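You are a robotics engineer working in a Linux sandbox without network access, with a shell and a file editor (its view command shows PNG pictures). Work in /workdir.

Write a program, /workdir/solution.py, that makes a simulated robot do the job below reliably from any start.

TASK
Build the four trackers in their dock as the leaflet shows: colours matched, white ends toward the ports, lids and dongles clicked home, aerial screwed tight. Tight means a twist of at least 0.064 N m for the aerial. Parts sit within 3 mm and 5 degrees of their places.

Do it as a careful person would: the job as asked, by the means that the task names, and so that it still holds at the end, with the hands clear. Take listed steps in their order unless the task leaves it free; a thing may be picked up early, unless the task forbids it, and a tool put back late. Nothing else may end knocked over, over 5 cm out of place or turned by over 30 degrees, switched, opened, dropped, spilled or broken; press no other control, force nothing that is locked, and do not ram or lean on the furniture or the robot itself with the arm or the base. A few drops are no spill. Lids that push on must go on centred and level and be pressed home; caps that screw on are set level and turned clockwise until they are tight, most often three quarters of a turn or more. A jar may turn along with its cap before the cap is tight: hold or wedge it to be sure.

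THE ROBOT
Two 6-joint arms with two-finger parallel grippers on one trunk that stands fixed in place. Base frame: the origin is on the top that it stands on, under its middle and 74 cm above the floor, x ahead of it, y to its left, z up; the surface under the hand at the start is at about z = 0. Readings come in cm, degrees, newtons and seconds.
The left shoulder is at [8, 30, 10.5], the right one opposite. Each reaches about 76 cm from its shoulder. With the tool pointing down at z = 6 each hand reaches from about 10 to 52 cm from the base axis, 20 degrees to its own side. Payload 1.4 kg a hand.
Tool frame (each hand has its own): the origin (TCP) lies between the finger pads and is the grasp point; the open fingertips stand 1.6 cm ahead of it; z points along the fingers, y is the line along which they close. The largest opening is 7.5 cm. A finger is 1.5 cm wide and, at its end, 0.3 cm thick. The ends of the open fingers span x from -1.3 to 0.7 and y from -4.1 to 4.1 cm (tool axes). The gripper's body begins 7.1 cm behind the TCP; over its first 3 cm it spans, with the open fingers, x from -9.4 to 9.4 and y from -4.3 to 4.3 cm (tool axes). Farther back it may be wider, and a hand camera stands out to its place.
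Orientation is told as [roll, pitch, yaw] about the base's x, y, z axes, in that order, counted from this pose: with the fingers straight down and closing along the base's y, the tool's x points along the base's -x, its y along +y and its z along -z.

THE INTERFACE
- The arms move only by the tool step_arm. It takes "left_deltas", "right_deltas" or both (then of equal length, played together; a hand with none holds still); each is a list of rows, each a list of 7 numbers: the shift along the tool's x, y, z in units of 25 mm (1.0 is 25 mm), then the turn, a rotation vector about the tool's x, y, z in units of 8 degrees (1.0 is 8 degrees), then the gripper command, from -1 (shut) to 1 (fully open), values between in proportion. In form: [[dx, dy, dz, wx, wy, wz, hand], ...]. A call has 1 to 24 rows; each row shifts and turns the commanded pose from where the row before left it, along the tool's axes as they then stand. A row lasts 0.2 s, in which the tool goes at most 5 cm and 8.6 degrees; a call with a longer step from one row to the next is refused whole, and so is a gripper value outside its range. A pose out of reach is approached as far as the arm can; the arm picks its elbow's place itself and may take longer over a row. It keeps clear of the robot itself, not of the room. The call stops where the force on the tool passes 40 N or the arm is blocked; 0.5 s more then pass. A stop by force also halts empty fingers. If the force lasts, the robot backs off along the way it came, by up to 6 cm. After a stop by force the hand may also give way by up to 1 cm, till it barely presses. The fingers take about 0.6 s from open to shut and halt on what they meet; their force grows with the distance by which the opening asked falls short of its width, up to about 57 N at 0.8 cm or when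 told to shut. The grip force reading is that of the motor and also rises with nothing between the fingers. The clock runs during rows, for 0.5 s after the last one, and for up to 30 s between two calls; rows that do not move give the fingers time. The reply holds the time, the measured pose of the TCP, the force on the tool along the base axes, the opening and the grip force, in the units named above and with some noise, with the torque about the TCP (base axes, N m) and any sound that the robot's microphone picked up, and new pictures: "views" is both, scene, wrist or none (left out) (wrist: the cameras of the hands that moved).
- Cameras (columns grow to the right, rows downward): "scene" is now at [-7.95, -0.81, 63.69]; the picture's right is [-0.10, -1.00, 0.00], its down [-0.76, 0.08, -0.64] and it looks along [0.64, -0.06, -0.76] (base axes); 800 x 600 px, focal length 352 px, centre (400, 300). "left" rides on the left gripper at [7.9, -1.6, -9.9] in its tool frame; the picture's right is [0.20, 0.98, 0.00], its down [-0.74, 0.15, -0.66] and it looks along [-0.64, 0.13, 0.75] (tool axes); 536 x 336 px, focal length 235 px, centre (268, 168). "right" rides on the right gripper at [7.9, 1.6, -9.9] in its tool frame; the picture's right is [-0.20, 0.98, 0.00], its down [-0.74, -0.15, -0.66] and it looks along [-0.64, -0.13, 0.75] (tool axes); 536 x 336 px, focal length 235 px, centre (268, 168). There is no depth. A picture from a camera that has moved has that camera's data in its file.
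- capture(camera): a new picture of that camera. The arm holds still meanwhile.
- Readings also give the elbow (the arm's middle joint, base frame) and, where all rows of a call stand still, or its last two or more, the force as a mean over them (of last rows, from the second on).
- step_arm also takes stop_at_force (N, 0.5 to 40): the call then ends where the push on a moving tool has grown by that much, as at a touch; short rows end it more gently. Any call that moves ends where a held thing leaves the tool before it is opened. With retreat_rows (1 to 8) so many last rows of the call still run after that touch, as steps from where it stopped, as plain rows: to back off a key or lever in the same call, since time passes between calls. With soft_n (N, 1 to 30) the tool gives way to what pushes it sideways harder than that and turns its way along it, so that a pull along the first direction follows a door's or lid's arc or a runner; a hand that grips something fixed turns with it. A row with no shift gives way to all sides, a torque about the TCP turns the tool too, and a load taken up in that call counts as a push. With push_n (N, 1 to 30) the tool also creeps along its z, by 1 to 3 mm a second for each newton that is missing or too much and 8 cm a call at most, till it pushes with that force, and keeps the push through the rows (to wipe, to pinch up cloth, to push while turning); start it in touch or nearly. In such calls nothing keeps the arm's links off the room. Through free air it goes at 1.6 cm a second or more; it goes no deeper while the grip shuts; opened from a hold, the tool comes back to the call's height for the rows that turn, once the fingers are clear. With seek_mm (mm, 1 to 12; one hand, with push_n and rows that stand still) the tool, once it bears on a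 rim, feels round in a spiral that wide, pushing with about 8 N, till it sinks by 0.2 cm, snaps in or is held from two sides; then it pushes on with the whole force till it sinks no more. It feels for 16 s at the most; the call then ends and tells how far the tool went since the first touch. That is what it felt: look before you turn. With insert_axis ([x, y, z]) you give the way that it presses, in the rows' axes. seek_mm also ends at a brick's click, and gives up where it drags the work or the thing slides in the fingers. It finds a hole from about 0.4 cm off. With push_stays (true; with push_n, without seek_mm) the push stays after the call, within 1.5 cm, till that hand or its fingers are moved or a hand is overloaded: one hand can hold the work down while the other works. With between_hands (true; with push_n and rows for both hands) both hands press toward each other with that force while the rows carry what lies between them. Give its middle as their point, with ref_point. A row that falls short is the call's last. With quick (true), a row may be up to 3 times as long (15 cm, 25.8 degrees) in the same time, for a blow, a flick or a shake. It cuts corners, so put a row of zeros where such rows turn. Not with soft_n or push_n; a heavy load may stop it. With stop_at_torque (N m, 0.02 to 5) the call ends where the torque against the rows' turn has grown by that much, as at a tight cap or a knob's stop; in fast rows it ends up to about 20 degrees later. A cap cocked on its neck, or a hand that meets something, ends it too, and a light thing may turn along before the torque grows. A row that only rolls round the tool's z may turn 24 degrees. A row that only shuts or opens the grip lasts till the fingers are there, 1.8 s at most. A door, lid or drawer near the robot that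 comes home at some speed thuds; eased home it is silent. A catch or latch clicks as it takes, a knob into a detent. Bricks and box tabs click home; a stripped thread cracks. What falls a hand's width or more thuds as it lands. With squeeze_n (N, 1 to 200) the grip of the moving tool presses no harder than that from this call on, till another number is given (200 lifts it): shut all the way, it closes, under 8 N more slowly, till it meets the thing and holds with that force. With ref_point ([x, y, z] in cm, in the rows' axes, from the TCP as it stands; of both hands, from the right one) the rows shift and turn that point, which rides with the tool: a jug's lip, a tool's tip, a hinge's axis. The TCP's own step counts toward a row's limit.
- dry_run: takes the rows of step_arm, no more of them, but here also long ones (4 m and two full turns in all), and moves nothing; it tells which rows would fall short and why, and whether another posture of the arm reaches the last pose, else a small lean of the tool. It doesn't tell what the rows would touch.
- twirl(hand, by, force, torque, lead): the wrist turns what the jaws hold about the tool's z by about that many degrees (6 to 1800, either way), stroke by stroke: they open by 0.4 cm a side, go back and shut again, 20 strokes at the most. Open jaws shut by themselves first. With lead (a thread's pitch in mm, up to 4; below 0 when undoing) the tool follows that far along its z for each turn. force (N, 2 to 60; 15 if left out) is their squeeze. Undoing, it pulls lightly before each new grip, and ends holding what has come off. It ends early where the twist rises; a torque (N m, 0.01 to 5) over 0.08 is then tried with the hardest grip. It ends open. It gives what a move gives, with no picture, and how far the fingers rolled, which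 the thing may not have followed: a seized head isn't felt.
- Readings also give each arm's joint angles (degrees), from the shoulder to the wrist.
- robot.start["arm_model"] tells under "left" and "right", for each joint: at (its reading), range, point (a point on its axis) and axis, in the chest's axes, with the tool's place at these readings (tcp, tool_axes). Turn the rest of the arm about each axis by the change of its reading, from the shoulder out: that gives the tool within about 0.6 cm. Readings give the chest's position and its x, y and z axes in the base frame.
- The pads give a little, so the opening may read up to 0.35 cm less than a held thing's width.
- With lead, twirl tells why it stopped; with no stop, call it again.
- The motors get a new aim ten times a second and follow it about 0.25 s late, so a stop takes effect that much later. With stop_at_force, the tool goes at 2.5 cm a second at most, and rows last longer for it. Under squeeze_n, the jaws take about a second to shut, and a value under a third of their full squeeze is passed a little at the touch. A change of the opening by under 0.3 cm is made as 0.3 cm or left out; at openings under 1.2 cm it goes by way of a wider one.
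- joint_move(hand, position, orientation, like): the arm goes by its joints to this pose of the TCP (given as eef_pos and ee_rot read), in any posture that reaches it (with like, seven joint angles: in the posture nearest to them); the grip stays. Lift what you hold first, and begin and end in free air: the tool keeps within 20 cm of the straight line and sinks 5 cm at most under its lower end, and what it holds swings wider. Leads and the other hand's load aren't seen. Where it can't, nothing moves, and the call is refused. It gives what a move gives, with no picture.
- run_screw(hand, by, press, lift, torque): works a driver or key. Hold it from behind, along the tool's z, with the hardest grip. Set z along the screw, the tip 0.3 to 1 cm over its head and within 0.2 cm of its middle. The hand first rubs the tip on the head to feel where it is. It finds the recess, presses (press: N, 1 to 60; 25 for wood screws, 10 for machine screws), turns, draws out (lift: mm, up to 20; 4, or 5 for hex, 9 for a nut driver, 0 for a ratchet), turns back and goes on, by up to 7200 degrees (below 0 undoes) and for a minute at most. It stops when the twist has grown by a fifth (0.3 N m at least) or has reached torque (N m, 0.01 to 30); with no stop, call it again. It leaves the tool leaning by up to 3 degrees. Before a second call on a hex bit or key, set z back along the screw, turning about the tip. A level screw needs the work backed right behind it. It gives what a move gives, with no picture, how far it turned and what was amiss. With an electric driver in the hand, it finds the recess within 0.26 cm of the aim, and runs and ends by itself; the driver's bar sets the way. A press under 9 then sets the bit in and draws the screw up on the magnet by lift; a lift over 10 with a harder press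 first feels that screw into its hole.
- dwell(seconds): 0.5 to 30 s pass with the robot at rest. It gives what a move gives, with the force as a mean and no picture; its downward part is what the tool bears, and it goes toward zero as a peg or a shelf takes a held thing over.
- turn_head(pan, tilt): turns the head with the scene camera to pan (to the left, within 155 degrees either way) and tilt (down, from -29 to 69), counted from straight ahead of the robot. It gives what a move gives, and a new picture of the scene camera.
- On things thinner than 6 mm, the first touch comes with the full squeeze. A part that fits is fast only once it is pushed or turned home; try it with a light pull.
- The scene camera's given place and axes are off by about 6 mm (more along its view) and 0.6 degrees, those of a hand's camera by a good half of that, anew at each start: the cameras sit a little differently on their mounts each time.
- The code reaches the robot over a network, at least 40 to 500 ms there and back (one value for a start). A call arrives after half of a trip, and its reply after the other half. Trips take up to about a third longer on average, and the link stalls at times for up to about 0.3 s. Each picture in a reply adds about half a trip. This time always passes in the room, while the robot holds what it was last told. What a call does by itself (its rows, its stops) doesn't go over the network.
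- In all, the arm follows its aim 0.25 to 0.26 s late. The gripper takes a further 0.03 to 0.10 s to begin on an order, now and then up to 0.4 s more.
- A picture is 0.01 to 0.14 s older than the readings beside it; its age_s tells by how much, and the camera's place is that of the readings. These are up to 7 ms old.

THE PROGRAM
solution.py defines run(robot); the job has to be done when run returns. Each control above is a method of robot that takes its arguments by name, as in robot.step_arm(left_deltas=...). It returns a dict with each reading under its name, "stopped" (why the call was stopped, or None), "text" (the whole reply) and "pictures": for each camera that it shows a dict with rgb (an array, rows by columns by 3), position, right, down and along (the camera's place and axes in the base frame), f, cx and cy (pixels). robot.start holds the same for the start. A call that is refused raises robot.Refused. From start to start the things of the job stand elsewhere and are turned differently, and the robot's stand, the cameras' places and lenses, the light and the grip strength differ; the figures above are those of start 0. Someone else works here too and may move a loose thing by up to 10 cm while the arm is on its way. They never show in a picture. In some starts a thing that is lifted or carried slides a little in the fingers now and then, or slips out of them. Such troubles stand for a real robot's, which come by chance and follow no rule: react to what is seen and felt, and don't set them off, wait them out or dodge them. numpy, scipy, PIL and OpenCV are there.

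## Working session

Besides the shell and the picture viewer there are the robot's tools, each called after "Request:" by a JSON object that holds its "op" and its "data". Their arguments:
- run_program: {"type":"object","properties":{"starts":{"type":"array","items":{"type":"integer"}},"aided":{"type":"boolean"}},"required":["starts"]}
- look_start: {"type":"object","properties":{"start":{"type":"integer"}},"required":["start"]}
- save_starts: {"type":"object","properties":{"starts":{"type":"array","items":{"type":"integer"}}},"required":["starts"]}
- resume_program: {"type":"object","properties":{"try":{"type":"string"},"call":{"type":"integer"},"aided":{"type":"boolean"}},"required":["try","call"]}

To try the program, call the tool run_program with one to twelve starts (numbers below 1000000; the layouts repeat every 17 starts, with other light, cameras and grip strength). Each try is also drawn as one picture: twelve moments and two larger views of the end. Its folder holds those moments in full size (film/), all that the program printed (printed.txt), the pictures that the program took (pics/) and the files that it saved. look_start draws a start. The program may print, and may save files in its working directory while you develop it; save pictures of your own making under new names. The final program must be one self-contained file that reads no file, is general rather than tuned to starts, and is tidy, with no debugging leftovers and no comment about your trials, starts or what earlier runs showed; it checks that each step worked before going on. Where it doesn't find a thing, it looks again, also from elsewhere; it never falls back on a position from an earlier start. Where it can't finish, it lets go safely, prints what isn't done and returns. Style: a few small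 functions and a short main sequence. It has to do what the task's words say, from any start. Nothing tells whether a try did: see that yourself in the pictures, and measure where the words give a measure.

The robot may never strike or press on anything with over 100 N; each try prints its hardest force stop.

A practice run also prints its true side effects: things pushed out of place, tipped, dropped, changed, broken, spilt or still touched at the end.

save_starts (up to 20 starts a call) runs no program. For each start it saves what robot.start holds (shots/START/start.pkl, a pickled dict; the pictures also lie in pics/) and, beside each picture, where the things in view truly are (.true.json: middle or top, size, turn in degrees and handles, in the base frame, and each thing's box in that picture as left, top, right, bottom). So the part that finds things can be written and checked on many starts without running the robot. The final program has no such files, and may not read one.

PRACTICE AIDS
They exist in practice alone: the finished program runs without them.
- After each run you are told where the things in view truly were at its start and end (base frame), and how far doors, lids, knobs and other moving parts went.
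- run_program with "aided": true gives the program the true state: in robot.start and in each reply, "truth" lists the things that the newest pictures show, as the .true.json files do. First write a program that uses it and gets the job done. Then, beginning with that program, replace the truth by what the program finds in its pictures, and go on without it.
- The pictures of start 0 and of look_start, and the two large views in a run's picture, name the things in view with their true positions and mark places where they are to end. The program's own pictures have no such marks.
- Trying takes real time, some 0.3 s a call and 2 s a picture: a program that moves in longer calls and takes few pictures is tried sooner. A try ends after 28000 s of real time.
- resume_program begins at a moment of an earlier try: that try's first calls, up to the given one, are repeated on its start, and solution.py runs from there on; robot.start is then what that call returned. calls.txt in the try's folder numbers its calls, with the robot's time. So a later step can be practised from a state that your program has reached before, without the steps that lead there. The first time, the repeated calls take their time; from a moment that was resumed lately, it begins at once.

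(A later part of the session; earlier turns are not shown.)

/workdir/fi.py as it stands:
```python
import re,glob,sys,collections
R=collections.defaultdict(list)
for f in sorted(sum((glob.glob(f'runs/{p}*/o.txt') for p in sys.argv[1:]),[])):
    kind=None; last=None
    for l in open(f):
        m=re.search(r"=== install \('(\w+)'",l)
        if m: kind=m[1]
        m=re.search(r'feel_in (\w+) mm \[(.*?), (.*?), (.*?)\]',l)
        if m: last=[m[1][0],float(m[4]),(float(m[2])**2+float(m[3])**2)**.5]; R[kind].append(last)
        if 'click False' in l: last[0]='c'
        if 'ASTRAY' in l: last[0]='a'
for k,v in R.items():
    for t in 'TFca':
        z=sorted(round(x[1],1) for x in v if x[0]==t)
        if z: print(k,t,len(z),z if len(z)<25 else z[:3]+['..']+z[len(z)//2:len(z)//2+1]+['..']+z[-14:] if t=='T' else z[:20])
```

```bash
cd /workdir; cat src/1_geometry.py src/2_things.py; cat dbg.py; cat t17.py
```

```text
"""Builds the four trackers in their dock, in the leaflet's order: aerial, shells, batteries, lids, dongles.

Lengths are in cm, angles in degrees, forces in N. Poses are 4x4 matrices in the base frame unless said otherwise.
"""
from collections import namedtuple
from itertools import product

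import cv2
import numpy as np
from scipy.spatial.transform import Rotation

inv, norm = np.linalg.inv, np.linalg.norm
rng = np.random.default_rng(0)


class Trouble(Exception):
    """A step did not work as planned."""


# ---------------------------------------------------------------- Poses

def shift(x=0., y=0., z=0.):
    T = np.eye(4)
    T[:3, 3] = x, y, z
    return T


def turn(axis, degrees):
    c, s = np.cos(np.radians(degrees)), np.sin(np.radians(degrees))
    i, j = {'x': (1, 2), 'y': (2, 0), 'z': (0, 1)}[axis]
    T = np.eye(4)
    T[i, i], T[i, j], T[j, i], T[j, j] = c, -s, s, c
    return T


def frame(origin, y, z):
    """The pose with these y and z axes."""
    T = shift(*origin)
    T[:3, :3] = np.c_[np.cross(y, z), y, z]
    return T


def pose(v):
    """The pose of a shift and a rotation vector (radians)."""
    T = shift(*v[:3])
    T[:3, :3] = cv2.Rodrigues(np.array(v[3:], float))[0]
    return T


def vector(T):
    return np.r_[T[:3, 3], Rotation.from_matrix(T[:3, :3]).as_rotvec()]


def apply(T, points):
    return np.asarray(points) @ T[:3, :3].T + T[:3, 3]


def unit(v):
    return v / np.maximum(norm(v, axis=-1, keepdims=True), 1e-9)


def yaw_of(T):
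    return np.degrees(np.arctan2(T[1, 0], T[0, 0]))


def apart(A, B):
    """Distance and angle between two poses."""
    v = vector(inv(A) @ B)
    return norm(v[:3]), np.degrees(norm(v[3:]))


def about(point, R):
    return shift(*point) @ R @ shift(*-np.asarray(point, float))


def grid(*axes):
    return np.array(list(product(*axes)), float)


CORNERS = grid(*[(-1, 1)] * 3)


# ---------------------------------------------------------------- The robot's build

SIDE = {'left': 1, 'right': -1}
UPPER, FORE, BEND = 26.4, np.hypot(24.5, 6), np.degrees(np.arctan2(6, 24.5))
LIMITS = np.array([[-140, -88, BEND + 8, -88, 10, -118], [165, 118, 175, 88, 170, 118]])
STIFFNESS = np.array([80, 80, 80, 10, 10, 10.])  # N m per radian
FRICTION = np.array([.24, .55, .35, .27, .4, .35])  # how far each joint trails its command
PARK = np.array([0, -25, 76, 65, 90, 0.])
DOWN, TIP, PAD = turn('y', 180), shift(0, 0, 1.55), shift(0, 0, 1.2)
MOUNT = {'left': shift(7.93, -1.655, -9.91) @ turn('x', -10) @ turn('y', -40) @ turn('z', 74.56),
         'right': shift(7.91, 1.655, -9.97) @ turn('x', 10) @ turn('y', -40) @ turn('z', 105.3)}
# A finger's corners in the tool frame, with y counted from its pad.
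FINGER = np.array([[.69, .01, 1.547], [.619, .296, 1.481], [.642, .751, -1.172], [.649, 3.061, -6.719],
                   [-.61, -.024, 1.459], [-8.391, .381, -6.885], [.92, .3, -6.7]])


def links(side, q):
    """The frames of the six joints and of the tool."""
    frames = [shift(6, 30 * side, 10.5) @ turn('z', -side * q[0])]
    for offset, axis, angle in (((2, 0, 0), 'y', q[1]), ((0, 0, UPPER), 'y', q[2]), ((-6, 0, 24.5), 'y', q[3]),
                                ((0, 0, 7.4), 'x', side * (90 - q[4])), ((0, 0, 0), 'z', -side * q[5])):
        step = turn(axis, angle)
        step[:3, 3] = offset
        frames.append(frames[-1] @ step)
    return frames + [frames[-1] @ shift(4.4, 0, 16.63)]


def joints(side, T):
    """The joint angles that give this tool pose; out of reach they break LIMITS."""
    wrist = apply(T, [-4.4, 0, -16.63]) - [6, 30 * side, 10.5]
    swing = np.degrees(np.arctan2(wrist[1], wrist[0]))
    L = turn('z', -swing) @ T
    pitch, lean = np.degrees(np.arctan2(L[0, 2], L[2, 2])) % 360, -np.degrees(np.arcsin(np.clip(L[1, 2], -1, 1)))
    r = np.hypot(*wrist[:2]) - 2 - 7.4 * np.sin(np.radians(pitch))
    z = wrist[2] - 7.4 * np.cos(np.radians(pitch))
    bend = np.arccos(np.clip((r * r + z * z - UPPER ** 2 - FORE ** 2) / (2 * UPPER * FORE), -1, 1))
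    shoulder = np.degrees(np.arctan2(r, z) - np.arctan2(FORE * np.sin(bend), UPPER + FORE * np.cos(bend)))
    elbow = np.degrees(bend) + BEND
    roll = yaw_of(turn('x', -lean) @ turn('y', -pitch) @ L)
    return np.array([-side * swing, shoulder, elbow, pitch - shoulder - elbow, 90 - side * lean, -side * roll])


def slack(q):
    """How far a posture is from the joints' limits, and from having the wrist over the base."""
    radius = 2 + np.sin(np.radians(np.cumsum(q[1:4]) - [0, BEND, 0])) @ [UPPER, FORE, 7.4]
    return min((q - LIMITS[0]).min(), (LIMITS[1] - q).min(), 3 * (radius - 4))


def wind_up(side, q, force, point):
    """How far the soft joints must be commanded beyond q to exert a force at a point."""
    F = links(side, q)
    axes = np.array([-side * F[0][:3, 2], F[1][:3, 1], F[2][:3, 1], F[3][:3, 1], -side * F[4][:3, 0], -side * F[5][:3, 2]])
    levers = (point - np.array([f[:3, 3] for f in F[:6]])) / 100
    return np.degrees((axes * np.cross(levers, force)).sum(1) / STIFFNESS)


def hand_balls(name):
    """Balls (x, y, z, radius, direction in which they open) that stand for a shut hand."""
    balls = []
    for z in (1.45, .7, -.2, -1.2, -2.2, -3.1, -4, -4.9, -5.8, -6.7, -9):
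        back, thick = np.interp(-z, [-1.5, 3.1, 4.9], [-.6, -4.9, -8.4]), np.interp(-z, [-1.5, 1.17, 6.7], [.3, .75, 3.06])
        r = np.interp(-z, [-1.5, 7], [.1, .45])
        for x, y, s in product(np.linspace(back + r, .7 - r, 3 + int(-back / 1.4)), np.linspace(r, thick - r, 2 + (z < -3)), (1, -1)):
            balls.append([x, s * y, z, r, s])
    balls += [[*p, .5, 0] for p in grid(np.linspace(-9.4, 1, 7), np.linspace(-4.3, 4.3, 6), [-7.2])]
    balls += [[*p, .5, 0] for p in grid([-9.4, -4.2, 1], [-4.3, 0, 4.3], [-10])]
    camera = apply(MOUNT[name], [0, 0, -1])
    balls += [[*p, 1.2, 0] for p in np.linspace([-2, 0, -11], camera, 7)] + [[*camera, 2.5, 0]]
    return np.array(balls + [[-4.4, 0, z, 3.8, 0] for z in (-12, -15, -18)])


def block(T, half, radius=0.):
    """An obstacle: a box, grown by a radius."""
    return np.r_[T[:3, :3].ravel(), T[:3, 3], half, radius]


def capsule(a, b, radius):
    a, b = np.array(a, float), np.array(b, float)
    z = unit(b - a)
    return block(frame((a + b) / 2, unit(np.cross(z, [.6, .8, .01])), z), [0, 0, norm(b - a) / 2], radius)


def distances(points, blocks):
    """From each point to each obstacle, as an array of obstacles by points."""
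    local = (points - blocks[:, None, 9:12]) @ blocks[:, :9].reshape(-1, 3, 3)
    return norm(np.maximum(abs(local) - blocks[:, None, 12:15], 0), axis=2) - blocks[:, 15:]


def outline(obstacle):
    """Points whose hull holds an obstacle."""
    corners = CORNERS * obstacle[12:15] @ obstacle[:9].reshape(3, 3).T + obstacle[9:12]
    return (corners[:, None] + obstacle[15] * unit(grid(*[(-1, 0, 1)] * 3))).reshape(-1, 3)


FOOT = {name: capsule([6, 30 * side, 0], [6, 30 * side, 10.5], 6.7) for name, side in SIDE.items()}
STAND = [capsule([0, 0, 4], [-16, 0, 58], 4.4), capsule([0, 0, 0], [0, 0, 4], 6.2),
         *(block(shift(6, 30 * side, .4), [3.8, 10.2, .5]) for side in (1, -1))]
# What the robot itself keeps its hands out of, to within about half a centimetre.
KEEP_OUT = [*STAND[:2], *(capsule([6, 30 * side, 0], [6, 30 * side, 8.9], 6) for side in (1, -1)),
            *(block(shift(6.2, 30 * side, 4.3), [1.2, 8.7, 0], 2.5) for side in (1, -1))]


# ---------------------------------------------------------------- What the things look like

class Prism:
    """An upright prism with rounded corners: 'solid', a 'hole' in those before it, or 'paint' on them."""

    def __init__(self, kind, colour, centre, half, z0, z1, corner=0.):
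        self.kind, self.colour = kind, np.array(colour, float)
        steps = np.linspace(0, np.pi / 2, 6 if corner > .35 else 3)
        angles = (np.arange(4)[:, None] * np.pi / 2 + steps).ravel()
        signs = np.repeat([[1, 1], [-1, 1], [-1, -1], [1, -1]], len(steps), 0)
        ring = centre + signs * (np.array(half) - corner) + corner * np.c_[np.cos(angles), np.sin(angles)]
        ring = ring[norm(ring - np.roll(ring, 1, 0), axis=1) > 1e-6]
        after = np.roll(ring, -1, 0)
        out = unit((after - ring)[:, ::-1] * [1, -1])
        self.normals = np.vstack([np.c_[out, np.zeros(len(out))], [0, 0, 1], [0, 0, -1]])
        self.offsets = np.r_[(out * ring).sum(1), z1, -z0]
        self.lines = [(np.r_[a, z1], np.r_[b, z1]) for a, b in zip(ring, after)]
        if kind != 'paint':
            self.lines += [(np.r_[a, z0], np.r_[b, z0]) for a, b in zip(ring, after)]
            self.lines += [(np.r_[a, z0], np.r_[a, z1]) for a in ring]

    def span(self, eye, rays):
        """Where rays enter and leave the prism."""
        slope = rays @ self.normals.T
        t = (self.offsets - self.normals @ eye) / np.where(abs(slope) < 1e-9, 1e-9, slope)
        return np.where(slope < 0, t, -1e9).max(1), np.where(slope < 0, 1e9, t).min(1)


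class Model:
    def __init__(self, half, *prisms):
        self.half, self.prisms = np.array(half), prisms
        samples = []
        for a, b in (line for prism in prisms for line in prism.lines):
            length = norm(b - a)
            n = int(min(length / .22 + .5, 6 + length))
            samples += [(a + (i + .5) / n * (b - a), (b - a) / length) for i in range(n)]
        self.points, self.tangents = np.array(samples).transpose(1, 0, 2)

    def cast(self, T, eye, rays):
        """The depth and the colour that rays meet."""
        eye, rays = apply(inv(T), eye), rays @ T[:3, :3]
        depth, colour = np.full(len(rays), 1e6), np.ones((len(rays), 3))
        for prism in self.prisms:
            enter, leave = prism.span(eye, rays)
            if prism.kind == 'solid':
                hit = (0 < enter) & (enter < np.minimum(leave, depth))
            else:
                hit = (enter <= depth + 1e-3) & (depth - 1e-3 <= leave)
            depth[hit] = {'solid': enter, 'hole': leave, 'paint': depth}[prism.kind][hit]
            colour[hit] = prism.colour
        return depth, colour


def paint(colour, centre, half, z, corner=0.):
    return Prism('paint', colour, centre, half, z - .01, z, corner)


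def rod(colour, radius, z0, z1):
    return Prism('solid', colour, (0, 0), (radius, radius), z0, z1, radius)


# Colours are relative to the table's.
HUES = {'red': (.78, .2, .2), 'yellow': (1.02, .8, .19), 'green': (.19, .6, .31), 'blue': (.2, .35, .84)}
WHITE, GREY, BLACK, WOOD = (1.06, 1.08, 1.14), (.62, .68, .78), (.19, .2, .22), (.78, .57, .35)
BAYS = {'red': -10.5, 'yellow': -3.5, 'green': 3.5, 'blue': 10.5}
DOCK_TOP, BAY_Y, PORT_Y = 2.5, -2.2, 4.4


def dock_model():
    """The dock's origin is the middle of its top."""
    prisms = [Prism('solid', GREY, (0, 0), (14.46, 6.485), -DOCK_TOP, 0, .5)]
    for colour, x in BAYS.items():
        prisms += [paint(HUES[colour], (x + s * 1.425, PORT_Y), (.37, 1.195), 0) for s in (-1, 1)]
        prisms += [paint(HUES[colour], (x, -5.9), (2.19, .39), 0), paint(WHITE, (x, 1.345), (.815, .267), 0),
                   Prism('hole', BLACK, (x, PORT_Y), (.625, .254), -1, 0), Prism('hole', GREY, (x, BAY_Y), (2.25, 3.04), -.5, 0)]
    return Model((14.46, 6.485, DOCK_TOP), *prisms)


def part_model(kind, colour):
    """A part's origin is the middle of its box; white ends are toward +y, a dongle's plug toward -z."""
    hue = np.array(HUES.get(colour, BLACK))
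    if kind == 'shell':
        return Model((2.18, 2.99, .925), Prism('solid', hue, (0, 0), (2.18, 2.99), -.925, .565, .3),
                     Prism('solid', hue, (0, 0), (1.83, 2.66), .565, .925, .2),
                     Prism('hole', hue * .6, (0, -.2), (1.555, 2.07), 0, .925),
                     paint(WHITE, (0, 2.265), (1.225, .3), .925), paint((.12, .29, .18), (0, -.2), (1.19, 1.7), 0))
    if kind == 'battery':
        return Model((1.48, 1.98, .785), Prism('solid', (.26, .27, .3), (0, -.44), (1.48, 1.54), -.785, .785),
                     Prism('solid', WHITE, (0, 1.54), (1.48, .44), -.785, .785),
                     paint((.42, .43, .46), (0, -.4), (1.05, .8), .785))
    if kind == 'lid':
        return Model((2.18, 2.98, .705), Prism('solid', BLACK, (0, 0), (2.18, 2.98), -.705, .705, .3),
                     Prism('hole', BLACK, (0, 0), (1.9, 2.7), -.705, .4),
                     paint((.33, .35, .41), (0, 0), (1.12, 1.12), .705, 1.12), paint(WHITE, (0, 0), (.33, .33), .705, .33))
    if kind == 'dongle':
        return Model((.89, .59, 2.2), Prism('solid', hue, (0, 0), (.88, .58), -.98, 2.08, .2),
                     Prism('solid', hue, (0, 0), (.76, .46), -1.1, 2.2, .14),
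                     Prism('solid', (.62, .64, .68), (0, 0), (.59, .21), -2.2, -1.1))
    if kind == 'aerial':
        return Model((.76, .76, 4.25), rod((.62, .42, .12), .79, -4.25, -3.25), rod(BLACK, .75, -3.25, .35),
                     rod(BLACK, .5, .35, 2.25), rod(BLACK, .44, 2.25, 4.1))
    return Model((4.65, 7.2, .9), Prism('solid', WOOD, (-2.85, 0), (1.8, 7.2), -.9, .9),
                 Prism('solid', WOOD, (1.8, 0), (2.85, 2), -.9, -.4),
                 *(Prism('hole', BLACK, (-2.85, y), (.65, .28), 0, .9) for y in (-5.4, -1.8, 1.8, 5.4)))


DOCK = dock_model()
STOCK = {('rack', None): 1, ('aerial', None): 1, ('lid', None): 4, ('battery', None): 4,
         **{(kind, colour): 1 for kind in ('shell', 'dongle') for colour in HUES}}
MODELS = {name: part_model(*name) for name in STOCK}
# A held dongle is fitted by its body alone: from behind, its plug just mirrors the table.
HELD = {name: Model(model.half, *model.prisms[:2 if name[0] == 'dongle' else None]) for name, model in MODELS.items()}
AERIAL, SOCKET = ('aerial', None), shift(2.65, 0, 3.95)  # where it stands in the rack
SLIM, PRINTED = ('aerial', 'dongle'), ('battery', 'lid')
Seat = namedtuple('Seat', [
    'y', 'z',  # the part's place in the dock
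    'rest', 'rim',  # how far over its place it rests unpressed, and first meets a rim
    'corner',  # the corner of its foot that finds the rim; below zero, from outside
    'grip', 'spare',  # how far over its foot the fingertips go, and how far they open to let go
    'push', 'turns'])  # the least push that clicks it home, and the turns that leave it the same
SEATS = {'aerial': Seat(PORT_Y, 4.25, .28, 1, (0, 0), 2, 2, 0, range(0, 360, 45)),
         'shell': Seat(BAY_Y, .425, 0, .5, (2.18, 2.99), .8, .7, 0, [0]),
         'battery': Seat(BAY_Y - .2, 1.285, 0, .85, (1.48, 1.98), 1, .7, 0, [0]),
         'lid': Seat(BAY_Y, 1.8, .1, .3, (-1.9, -2.7), .5, .7, 22, [0, 180]),
         'dongle': Seat(PORT_Y, 1.3, .55, .9, (.6, .22), 3.5, .35, 16, [0, 180])}
# The leaflet's board (origin: the middle of its foot; y runs up it): patches of ink and of blank paper.
BOARD = turn('x', 60)
INK = np.vstack([grid(np.linspace(-18.5, .5, 8), [28.5]), grid([-17.5, -15, -12.5, 3, 5, 7, 13, 15, 17], [18.7]),
                 grid([-17.5, -15, -12.5, 3, 5.5, 8, 13, 15.5, 18], [5.9])])
PAPER = np.vstack([grid([5, 9, 13, 17], [28.5]), grid([-17, -13, -7, -3, 3, 7, 13, 17], [1.8, 14.6]),
                   grid([-17, -13, -7, -3, 3, 7, 13, 17], [22.8]), grid([3, 7, 13, 17], [10])])


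def place_of(kind, colour):
    """Where a part belongs, in the dock's frame."""
    return shift(BAYS.get(colour, 0), SEATS[kind].y, SEATS[kind].z)


def twins(kind):
    """Turns of a part that a picture hardly tells apart."""
    if kind == 'battery':
        return [about([0, -.44, 0], turn('z', yaw)) for yaw in (0, 90, 180, 270)]
    return [np.eye(4)] + {'dongle': [about([0, 0, .55], DOWN)], 'shell': [turn('z', 180)]}.get(kind, [])


class Thing:
    def __init__(self, name, T, quality=1.):
        self.name, self.kind, self.model, self.T, self.quality = name, name[0], MODELS[name], T, quality
        self.visited = self.perched = False  # perched: it has fallen on top of something

    def upset(self):
        """Tells if it has to be turned over before it can be fitted."""
        return self.T[2, 2] < (-.7 if self.kind == 'dongle' else .7)

    def levelled(self):
        """Its pose when set down at the origin on the face that is lowest now."""
        up = self.T[2, :3]
        axis = np.eye(3)[abs(up).argmax()] * np.sign(up[abs(up).argmax()])
        return shift(z=abs(axis) @ self.model.half) @ inv(frame([0, 0, 0], np.roll(axis, 1), axis))

    def overlaps(self, other):
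        same_sort = (self.kind == 'rack') == (other.kind == 'rack')
        return same_sort and norm(self.T[:2, 3] - other.T[:2, 3]) < .85 * (self.model.half[0] + other.model.half[0])

    def blocks(self):
        T = self.T
        if self.kind == 'aerial':
            return [block(T @ shift(0, 0, -1.9), [0, 0, 1.9], .78), block(T @ shift(0, 0, 2), [0, 0, 1.8], .46)]
        if self.kind == 'rack':
            return [block(T @ shift(-2.85), [1.8, 7.2, .9]), block(T @ shift(1.8, 0, -.65), [2.85, 2, .25])]
        return [block(T, self.model.half)]


def resting_poses(name):
    """The ways in which a thing may lie on the table, before it is turned about the vertical; the usual one first."""
    half = MODELS[name].half
    upright, on_side = shift(z=half[2]), shift(z=half[0]) @ turn('y', 90)
    return {'dongle': [shift(z=half[1]) @ turn('x', 90), on_side, upright], 'aerial': [shift(z=.6) @ upright, on_side],
            'rack': [upright]}.get(name[0], [upright, upright @ DOWN, on_side, on_side @ DOWN])


"""development wrapper: logs what prog does to o.txt, keeps checkpoints and overlays"""
import sys,os,time,pickle,traceback,builtins
os.environ['OMP_NUM_THREADS']='1'
import prog
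from prog import *
np.set_printoptions(precision=2,suppress=True,linewidth=200)
OUT=open('o.txt','w',buffering=1); S={'n':0,'cell':None,'truth':[],'im':0,'depth':0,'pic':0,'t0':time.time()}
SKIP=('left_','right_','time','chest','head','left joints','right joints')
def say(*a): builtins.print('%4d %5.0f'%(S['n'],S['cell'].reply['time'] if S['cell'] else 0)+' '*S['depth'],*a,file=OUT)
def pr(*a): say('PRINT',*a); builtins.print(S['n'],*a)
prog.print=pr
def err(A,B):
    v=vector(inv(A)@B); return 'mm %s deg %s'%(np.round(v[:3]*10,1).tolist(),np.degrees(v[3:]).round(1).tolist())
def truth(name,T):
    L=[t for t in S['truth'] if name[0] in t['name'] and 'holder' not in t['name'] and (not name[1] or name[1] in t['name'])]
    return min(L,key=lambda t:norm(np.array(t['centre'])-T[:3,3]),default=None)
def tdock():
    d=[t for t in S['truth'] if 'dock' in t['name']]
    if d: S['dock']=shift(*d[0]['centre'][:2],2.5)@turn('z',d[0]['yaw'])
    return S.get('dock')
def vs(name,T):
    t=truth(name,T)
    return 'no truth' if t is None else 'true-est %s yaw %.0f/%.0f tilt %s'%(((np.array(t['centre'])-T[:3,3])*10).round(1).tolist(),t['yaw'],yaw_of(T),t['tilt'])
def indock(name,goal):
    D=tdock()
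    if D is None: return 'no truth'
    t=truth(name,D@goal)
    return 'no truth' if t is None else 'TRUE off %s yaw %.0f tilt %s'%(((apply(inv(D),t['centre'])-goal[:3,3])*10).round(1).tolist(),(t['yaw']-yaw_of(D@goal)+180)%360-180,t['tilt'])
def overlay(shot,items,tag,crop=True):
    im=np.uint8(np.clip(shot.rgb*170*(.6+.4*shot.free[...,None]),0,255)); sc=2
    im=cv2.resize(im,None,fx=sc,fy=sc,interpolation=cv2.INTER_CUBIC)
    for k,(m,T) in enumerate(items):
        try: P=expected_edges(shot,m,T,[])[0]
        except Exception: continue
        for u,v in (shot.pixels(P)+.5)*sc-.5: cv2.circle(im,(int(round(u)),int(round(v))),1,[(255,0,255),(0,255,255)][k>0],-1)
    S['im']+=1; cv2.putText(im,'%d %s'%(S['im'],tag),(8,26),0,.9,(0,0,255),2); os.makedirs('ov',exist_ok=True)
    cv2.imwrite('ov/%03d.jpg'%S['im'],im[...,::-1],[1,80]); return 'im%d'%S['im']
def keep(tag,shot,**k):
    cam=shot.camera; shot.camera=None; os.makedirs('sh',exist_ok=True)
    d=dict(shot.__dict__); d['rgb']=np.float16(d['rgb']); d['free']=np.uint8(d['free']); del d['tone']
    pickle.dump((tag,d,k),open('sh/%03d.pkl'%(S['im']),'wb')); shot.camera=cam
def wrap(owner,name,before=None,after=None):
    f=getattr(owner,name)
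    def g(*a,**k):
        x=before(*a,**k) if before else None; S['depth']+=1
        try: r=f(*a,**k)
        except Trouble as e:
            S['depth']-=1; say('!!',name,e); raise
        except Exception as e:
            S['depth']-=1; say('!! BUG',name,traceback.format_exc()[-700:] if not getattr(e,'told',0) else ''); e.told=1; raise
        S['depth']-=1
        if after: after(r,x,*a,**k)
        return r
    setattr(owner,name,g)
def a_call(r,x,c,control,**k):
    S['n']+=1; S['cell']=c
    if r.get('truth'): S['truth']=r['truth']
    t=[l for l in r['text'].split('\n') if not l.startswith(SKIP)]
    if (t and control!='turn_head' and any('picture' not in l for l in t)) or r['stopped']: say('>',control,r['stopped'],t,{h:r[h+'_force'] for h in SIDE if h+'_deltas' in k})
wrap(Cell,'call',None,a_call)
def b_sd(c,shot,others=()): return c.belief.copy(),getattr(c,'dock',None)
def a_sd(r,x,c,shot,others=()):
    if r is None: say('dock not seen',overlay(shot,[(DOCK,c.dock)],'nodock')); keep('dock',shot,dock=c.dock)
    elif VERB: say('dock resid',err(c.dock,r),'step %.2f'%norm(c.belief-x[0]))
wrap(Cell,'sight_dock',b_sd,a_sd)
def a_survey(r,x,c,*a,**k):
    D=tdock(); say('survey',len(c.loose),'dock',err(D,c.dock) if D is not None else '', ' '.join('%s%s:%.2f'%((t.name[1] or '')[:1],t.kind[:3],t.quality) for t in c.loose))
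wrap(Cell,'survey',None,a_survey)
wrap(Cell,'calibrate',lambda c,a:say('calibrate',a.name),lambda r,x,c,a:say('calibrated',(c.belief*UNKNOWN)[9:].reshape(2,18)[int(a.side<0)]))
def names(c): return ' '.join('%s%s:%.2f'%((t.name[1] or '')[:1],t.kind[:3],t.quality) for t in c.loose)
wrap(Cell,'explore',lambda c:say('explore; lacks',[n for n in STOCK if c.lacks(n,SURE)]),lambda r,x,c:say('explored',len(c.loose),names(c)))
def a_notice(r,x,c,shot,reach):
    if reach<50:
        say('notice',overlay(shot,[(t.model,t.T) for t in c.loose if norm(t.T[:3,3]-shot.T[:3,3])<reach],'notice'),'gone',[(t.name,t.T[:2,3].round()) for t in x if all(norm(t.T[:3,3]-u.T[:3,3])>2 or t.name!=u.name for u in c.loose)],'new',[(t.name,t.T[:2,3].round(),round(t.quality,2)) for t in c.loose if all(norm(t.T[:3,3]-u.T[:3,3])>2 or t.name!=u.name for u in x)])
wrap(Cell,'notice',lambda c,*a:list(c.loose),a_notice)
wrap(prog,'wander',lambda *a:time.time(),lambda r,x,*a:say('wander %.1fs'%(time.time()-x),np.round(r).tolist()))
def a_plan(m,x,c,things,place): say('plan %.1fs'%(time.time()-x),m.arm.name,m.thing.name,m.thing.T[:3,3].round(1),'q%.2f'%m.thing.quality,'yaw',m.grasp.yaw,'tilt',m.grasp.tilt,m.final.tilt,'cost %.1f'%m.cost,'ASIDE' if m.aside else '','SLANT %s'%err(m.final.T,m.grasp.T) if m.aside and apart(m.final.T,m.grasp.T)[1]>.1 else '',m.goal[:2,3],'up %s->%s'%(m.thing.T[2,:3].round(1),m.goal[2,:3].round(1)) if m.aside else '')
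wrap(prog,'plan',lambda *a:time.time(),a_plan)
def a_str(T,x,c,arm,thing,grasp): say('straddle moved',err(thing.T,T),vs(thing.name,T),'landed',err(T@grasp.T,arm.tool()))
wrap(prog,'straddle',None,a_str)
def a_rec(r,x,shot,name,T,cov,others=()):
    who=sys._getframe(2).f_code.co_name
    if who=='straddle':
        say(who,'q%.2f'%r.quality,err(T,r.T),overlay(shot,[(r.model,r.T)],who))
        if KEEP: keep(who,shot,name=name,T=T,cov=cov,others=[(next((n for n in MODELS if MODELS[n] is m),'dock'),X) for m,X in others],truth=S['truth'])
wrap(prog,'recognise',None,a_rec)
wrap(prog,'take',None,lambda r,x,c,m:say('took w %.2f of %.2f'%(m.arm.read('width'),m.grasp.width),m.arm.read('grip_force')))
def a_refit(r,x,c,arm,shot,D,guesses):
    who=sys._getframe(2).f_code.co_name; T=arm.tool()@arm.held.T; t=truth(arm.held.name,T); TD=tdock()
    rel='' if t is None or TD is None else 'true-est in dock %s tilt %s/%.0f'%(((apply(inv(TD),t['centre'])-apply(inv(D),T[:3,3]))*10).round(1).tolist(),t['tilt'],np.degrees(np.arccos(T[2,2].clip(-1,1))))
    say(who,'%.2f'%r,'LOW' if r<=.45 else '',err(x,arm.held.T),rel,overlay(shot,[(arm.held.model,T),(DOCK,D)],who),'held %s tilt %.0f'%(arm.held.T[:3,3],tilt_of(arm.held.T)) if who=='gauge' else '')
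    if KEEP: keep(who,shot,name=arm.held.name,held=x,tool=arm.tool(),dock=D,fitted=[(t.name,t.T) for t in c.fitted],guesses=guesses,truth=S['truth'])
wrap(prog,'refit',lambda c,arm,*a:arm.held.T,a_refit)
wrap(prog,'sight'); wrap(prog,'gauge'); wrap(prog,'stand_up'); wrap(prog,'approach')
wrap(Arm,'touch_down',lambda a:S['n'],lambda r,x,a:say('touch',r,S['n']-x))
wrap(prog,'feel_in',None,lambda r,x,c,arm,place,lag:say('feel_in',r,err(place,arm.tool()@arm.held.T)))
wrap(prog,'click_home',lambda c,a,p:S['n'],lambda r,x,c,arm,place:say('click',r,S['n']-x-1,err(place,arm.tool()@arm.held.T)))
def a_seated(r,x,c,shot,name,goal):
    say('INSPECT',name,'ok' if r else 'ASTRAY','agreed %.2f'%S['fit'][1],err(S['fit0'],S['fit'][0]),indock(name,goal),overlay(shot,[(MODELS[name],S['fit'][0])],'seated'))
    if KEEP: keep('seated',shot,name=name,T=S['fit0'],fitted=[(t.name,t.T) for t in c.assembly()],dock=c.dock)
wrap(prog,'seated',None,a_seated)
def a_fm(r,x,shot,m,T,*a,**k): S['fit'],S['fit0']=r,T
wrap(prog,'fit_model',None,a_fm)
def mname(m): return next((n for n in MODELS if MODELS[n] is m),'dock')
def a_sp(r,x,*a): S['sp']=r
wrap(prog,'search_pose',None,a_sp)
def a_fallen(r,x,shots,scene,name,near):
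    T=r.T if r else S['sp'][0]; ids=[]
    for s in shots:
        ids.append(overlay(s,[(MODELS[name],T)],'fallen')); keep('fallen',s,name=name,near=near,scene=[(mname(m),X) for m,X in scene],truth=S['truth'],n=S['n'])
    say('FALLEN %.1fs'%(time.time()-x),name,'merit %.2f'%S['sp'][1],'NONE' if not r else 'perched' if r.perched else 'table',T[:3,3],'up',T[2,:3],'from',(T[:2,3]-near[:2]).round(),vs(name,T),*ids)
wrap(prog,'fallen',lambda *a:time.time(),a_fallen)
SAB={'p':0,'todo':0,'rng':np.random.default_rng(1),'kinds':list(SEATS),'done':set()}
real_call=Cell.call
def sabotage(c,control,**k):
    arm=next((a for a in c.arms if a.name+'_deltas' in k and a.held),None); who={f.name for f in traceback.extract_stack()}; R=SAB['rng']
    if arm and SAB['todo'] and arm.opening==0 and who&{'travel','hover','rise'} and 'recover' not in who:
        rows=k[arm.name+'_deltas']
        if len(rows)>3 and R.random()<(.15 if 'take' in who else .6 if 'travel' in who else .4):
            SAB['todo']-=1; n=R.integers(len(rows)//3,len(rows)-1); op=min(1,(arm.read('width')+1.5)/3.75-1)
            rows=(rows[:n]+[r[:6]+[op] for r in rows[n:n+2]])[-22:]+[[0]*6+[op]]*2; real_call(c,control,**{arm.name+'_deltas':rows}); say('SABOTAGE',arm.held.name,(arm.tool()@arm.held.T)[:3,3])
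            arm.anchor(); r=real_call(c,control,**{arm.name+'_deltas':[[0]*6+[-1]]}); c.reply=dict(r,stopped='x',text='the held thing left the tool'); return c.reply
    return real_call(c,control,**k)
Cell.call=sabotage
wrap(prog,'set_down',lambda c,a,T:say('set down',T[:3,3]))
wrap(prog,'recover',lambda c:say('recover'))
wrap(prog,'tighten',lambda c:say('tighten'))
def state(c):
    d={k:v for k,v in c.__dict__.items() if k not in('robot','reply','arms','loose','fitted','focus','distrusted')}
    return d,[{k:v for k,v in a.__dict__.items() if k!='cell'} for a in c.arms],[[(t.name,t.T,t.quality,t.perched) for t in L] for L in(c.loose,c.fitted)],S['n']
def b_install(c,name,place):
    say('=== install',name,place[0,3],'real %.0fs'%(time.time()-S['t0'])); os.makedirs('ck',exist_ok=True); pickle.dump(state(c),open('ck/%d.pkl'%S['n'],'wb'))
    if STOP and STOP(c,name): raise SystemExit
    key=(name,place[0,3])
    if key not in SAB['done'] and name[0] in SAB['kinds']: SAB['done'].add(key); SAB['todo']=int(SAB['rng'].random()<SAB['p'])
wrap(prog,'install',b_install)
def restore(robot,path):
    d,arms,(loose,fitted),S['n']=pickle.load(open(path,'rb')); c=Cell.__new__(Cell); c.__dict__.update(d,robot=robot,reply=robot.start,arms=[],loose=[Thing(*t[:3]) for t in loose],fitted=[Thing(*t[:3]) for t in fitted],focus=None,distrusted=[])
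    for t,u in zip(c.loose,loose): t.perched=len(u)>3 and u[3]
    for a in arms:
        x=Arm.__new__(Arm); x.__dict__.update(a,cell=c,balls=hand_balls(a['name'])); c.arms.append(x)
    S['cell']=c; return c
VERB,KEEP,STOP=False,False,None
def main(robot,resume=None,first=None):
    try:
        if resume:
            c=restore(robot,resume); prog.get_ready=lambda cell:None; C=prog.Cell
            class Fake(C):
                def __new__(k,r): return c
            prog.Cell=Fake; inst=prog.install; done={tuple(t.T[:3,3].round(1)) for t in c.fitted}
            prog.install=lambda cell,name,place: None if tuple(place[:3,3].round(1)) in done else inst(cell,name,place)
            if done: prog.tighten=lambda cell:None
            if first: first(c)
        prog.run(robot)
    except SystemExit: pass
    except Exception: pr(traceback.format_exc()[-900:])
    say('END real %.0fs'%(time.time()-S['t0'])); builtins.print('calls',S['n'],'fitted',len(S['cell'].fitted),'real %.0fs'%(time.time()-S['t0']))
from tp1 import *
class FCell(Cell):
    def __init__(c,s):
        W,L,out=layout(s); c.arms=[FArm(c,n) for n in SIDE]; c.dock,c.leaflet=W,L; c.loose=[Thing(*o) for o in out if o[0][0] in('dongle','rack')]; c.setbacks=0; c.distrusted=[]
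        c.fitted=[Thing(AERIAL,place_of('aerial',None))]+[Thing(('lid',None),place_of('lid',k)) for k in BAYS]+[Thing(('shell',k),place_of('shell',k)) for k in BAYS]
if __name__=='__main__':
  for s in map(int,sys.argv[1:]):
    c=FCell(s); W=c.dock; line=[]
    for d in ((0,0),(3,0),(-3,0),(0,3),(0,-3)):
        c.dock=W@shift(*d); r=[]
        for k in BAYS:
            t=Thing(('dongle',k),c.dock@place_of('dongle',k)); E=endings(c,t,place_of('dongle',k))
            r.append('%s/%s'%tuple('%.0f'%min([m.cost for m in E if (m.final.yaw+yaw_of(m.goal))%180//45%4==j],default=99) for j in (2,0)))
        line.append(' '.join(r))
        if max(min(map(float,x.split('/'))) for x in r)<4 and d==(0,0): break
    print(s,' | '.join(line),flush=True)
```

```bash
cd /workdir; grep -h "took w" runs/04[0-6]*/o.txt | awk '{print $7, $5}' | sort | awk '{a[$1]=a[$1]" "$2} END{for(k in a) print k": "a[k]}' | sort | cut -c1-600; python3 fi.py 046 | cut -c1-250 | head -30; cat runs/047*/o.txt | grep -v "^ *[0-9]* *[0-9]* *>" | head -20 | cut -c1-200; cat runs/047*/printed.txt | head -8 | cut -c1-200
```

```text
1.18:  1.11 1.11 1.11
1.41:  1.26
1.52:  1.20 1.44 1.46 1.46 1.47 1.47 1.47 1.47 1.47 1.47 1.47 1.48 1.48 1.48 1.48 1.48 1.48 1.48 1.48 1.48
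1.57:  1.52 1.52 1.52 1.52
1.78:  1.68 1.68 1.69 1.69 1.69 1.69 1.69 1.69 1.69 1.69 1.69 1.69 1.70 1.70 1.70 1.70 1.70 1.70 1.70 1.70 1.70 1.70 1.70 1.71 1.71 1.71 1.71 1.71 1.71 1.71 1.71 1.71 1.71 1.71 1.71 1.71 1.71 1.71 1.71 1.71 1.71 1.72 1.73
1.85:  1.76 1.78 1.78 1.78 1.78 1.78 1.79 1.79 1.81
2.26:  1.72
2.96:  2.88 2.88 2.89 2.89 2.89 2.89 2.89 2.89 2.89 2.90 2.90 2.90 2.91 2.91 2.91 2.91 2.91 2.91 2.91 2.91 2.92 2.92 2.92 2.93
3.07:  2.92
3.09:  2.96
3.96:  3.88 3.89 3.89 3.89 3.89 3.89 3.90 3.90 3.90 3.90 3.90 3.90 3.90 3.90 3.90 3.90 3.90 3.90 3.90 3.90 3.90 3.90 3.90 3.91 3.91 3.91 3.91 3.91 3.91 3.91 3.91 3.91 3.91 3.91 3.91 3.91 3.91 3.91 3.91 3.91 3.91 3.91 3.91 3.91 3.91 3.91 3.91 3.92 3.92
4.36:  4.29 4.29 4.29 4.31 4.31 4.31 4.31 4.31 4.31 4.31 4.31 4.31 4.31 4.31 4.31 4.31 4.32 4.32 4.32 4.32 4.32 4.32 4.33 4.33 4.33 4.33 4.33 4.33 4.33 4.33 4.33 4.33 4.33 4.33 4.33 4.33 4.33 4.33 4.33 4.33 4.33 4.33 4.33 4.33 4.33 4.33 4.33 4.33 4.33 4.33 4.33 4.33 4.33 4.35 4.37 4.37 4.41 4.52
4.40:  4.28 4.30 4.30
4.76:  3.69
4.97:  4.33
5.10:  4.37
5.96:  5.92 5.92 5.92 5.92 5.92 5.92 5.92 5.93 5.93 5.93 5.93 5.93 5.93 5.93 5.93 5.93 5.93 5.93 5.93 5.93 5.93 5.94 5.94 5.94 5.95 5.96 5.96 5.99
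5.98:  5.89 5.89 5.91 5.91 5.91 5.92 5.92 5.92 5.92 5.92 5.92 5.92 5.92 5.92 5.92 5.92 5.92 5.92 5.92 5.92 5.92 5.92 5.92 5.92 5.92 5.92 5.92 5.92 5.92 5.92 5.92 5.92 5.92 5.92 5.93 5.93 5.93 5.93 5.93 5.93 5.93 5.93 5.93 5.93 5.93 5.94 5.94 5.94 5.96 5.96 5.97 5.97 6.04
6.14:  5.60
6.25:  5.92
aerial T 4 [2.4, 3.0, 3.9, 4.1]
aerial F 1 [9.5]
shell T 16 [-1.6, -1.6, -1.5, -1.4, -1.3, -1.2, -1.2, -1.1, -1.0, -0.9, -0.8, -0.4, -0.4, -0.3, -0.2, 0.5]
battery T 16 [-1.5, -1.5, -1.4, -1.3, -1.2, -0.8, -0.7, -0.7, -0.6, 0.3, 0.3, 0.5, 0.5, 0.9, 2.6, 3.4]
battery F 1 [6.1]
lid T 16 [-0.4, -0.4, -0.2, -0.2, -0.1, 0.2, 0.3, 0.3, 0.4, 0.4, 0.5, 0.6, 0.7, 0.9, 0.9, 1.0]
lid F 2 [2.4, 3.1]
lid c 2 [1.4, 2.1]
dongle T 18 [-0.2, 0.1, 0.1, 0.5, 0.6, 0.8, 4.6, 4.8, 5.1, 5.4, 5.5, 6.2, 6.4, 6.4, 6.9, 7.0, 7.1, 7.3]
dongle F 46 [-4.5, 5.0, 5.7, 7.6, 7.7, 8.1, 8.1, 8.2, 8.2, 8.3, 8.4, 8.6, 8.7, 9.0, 9.0, 9.0, 9.1, 9.2, 9.3, 9.6]
dongle c 3 [7.8, 7.8, 7.9]
 270   800 END real 366s
[(np.float64(0.0), 0, 120, 0), (np.float64(1.2), 0, 120, 16), (np.float64(1.2), 0, 150, 16)]
[(np.float64(0.0), 1, 180, 0), (np.float64(0.0), 1, 210, 0), (np.float64(0.0), 1, 240, 0)]
[(np.float64(0.0), 2, 0, 0), (np.float64(0.0), 2, 30, 0), (np.float64(1.2), 2, 0, 16)]
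1.0 [0.63 0.11 0.05] [-0.7, 0.2, 0.8] ([17.9, -14.5, 1.8], -180.0)
1.5 [0.73 0.13 0.04] [-2.5, -1.0, 2.0] ([17.9, -14.5, 1.8], -180.0)
2.0 [0.72 0.12 0.06] [-3.8, -0.7, 3.5] ([17.9, -14.5, 1.8], -180.0)
2.5 [0.71 0.09 0.09] [-5.5, -0.2, 2.2] ([17.9, -14.5, 1.8], -180.0)
3.0 [0.7  0.08 0.08] [-6.7, -1.5, 7.1] ([17.9, -14.5, 1.8], -180.0)
```

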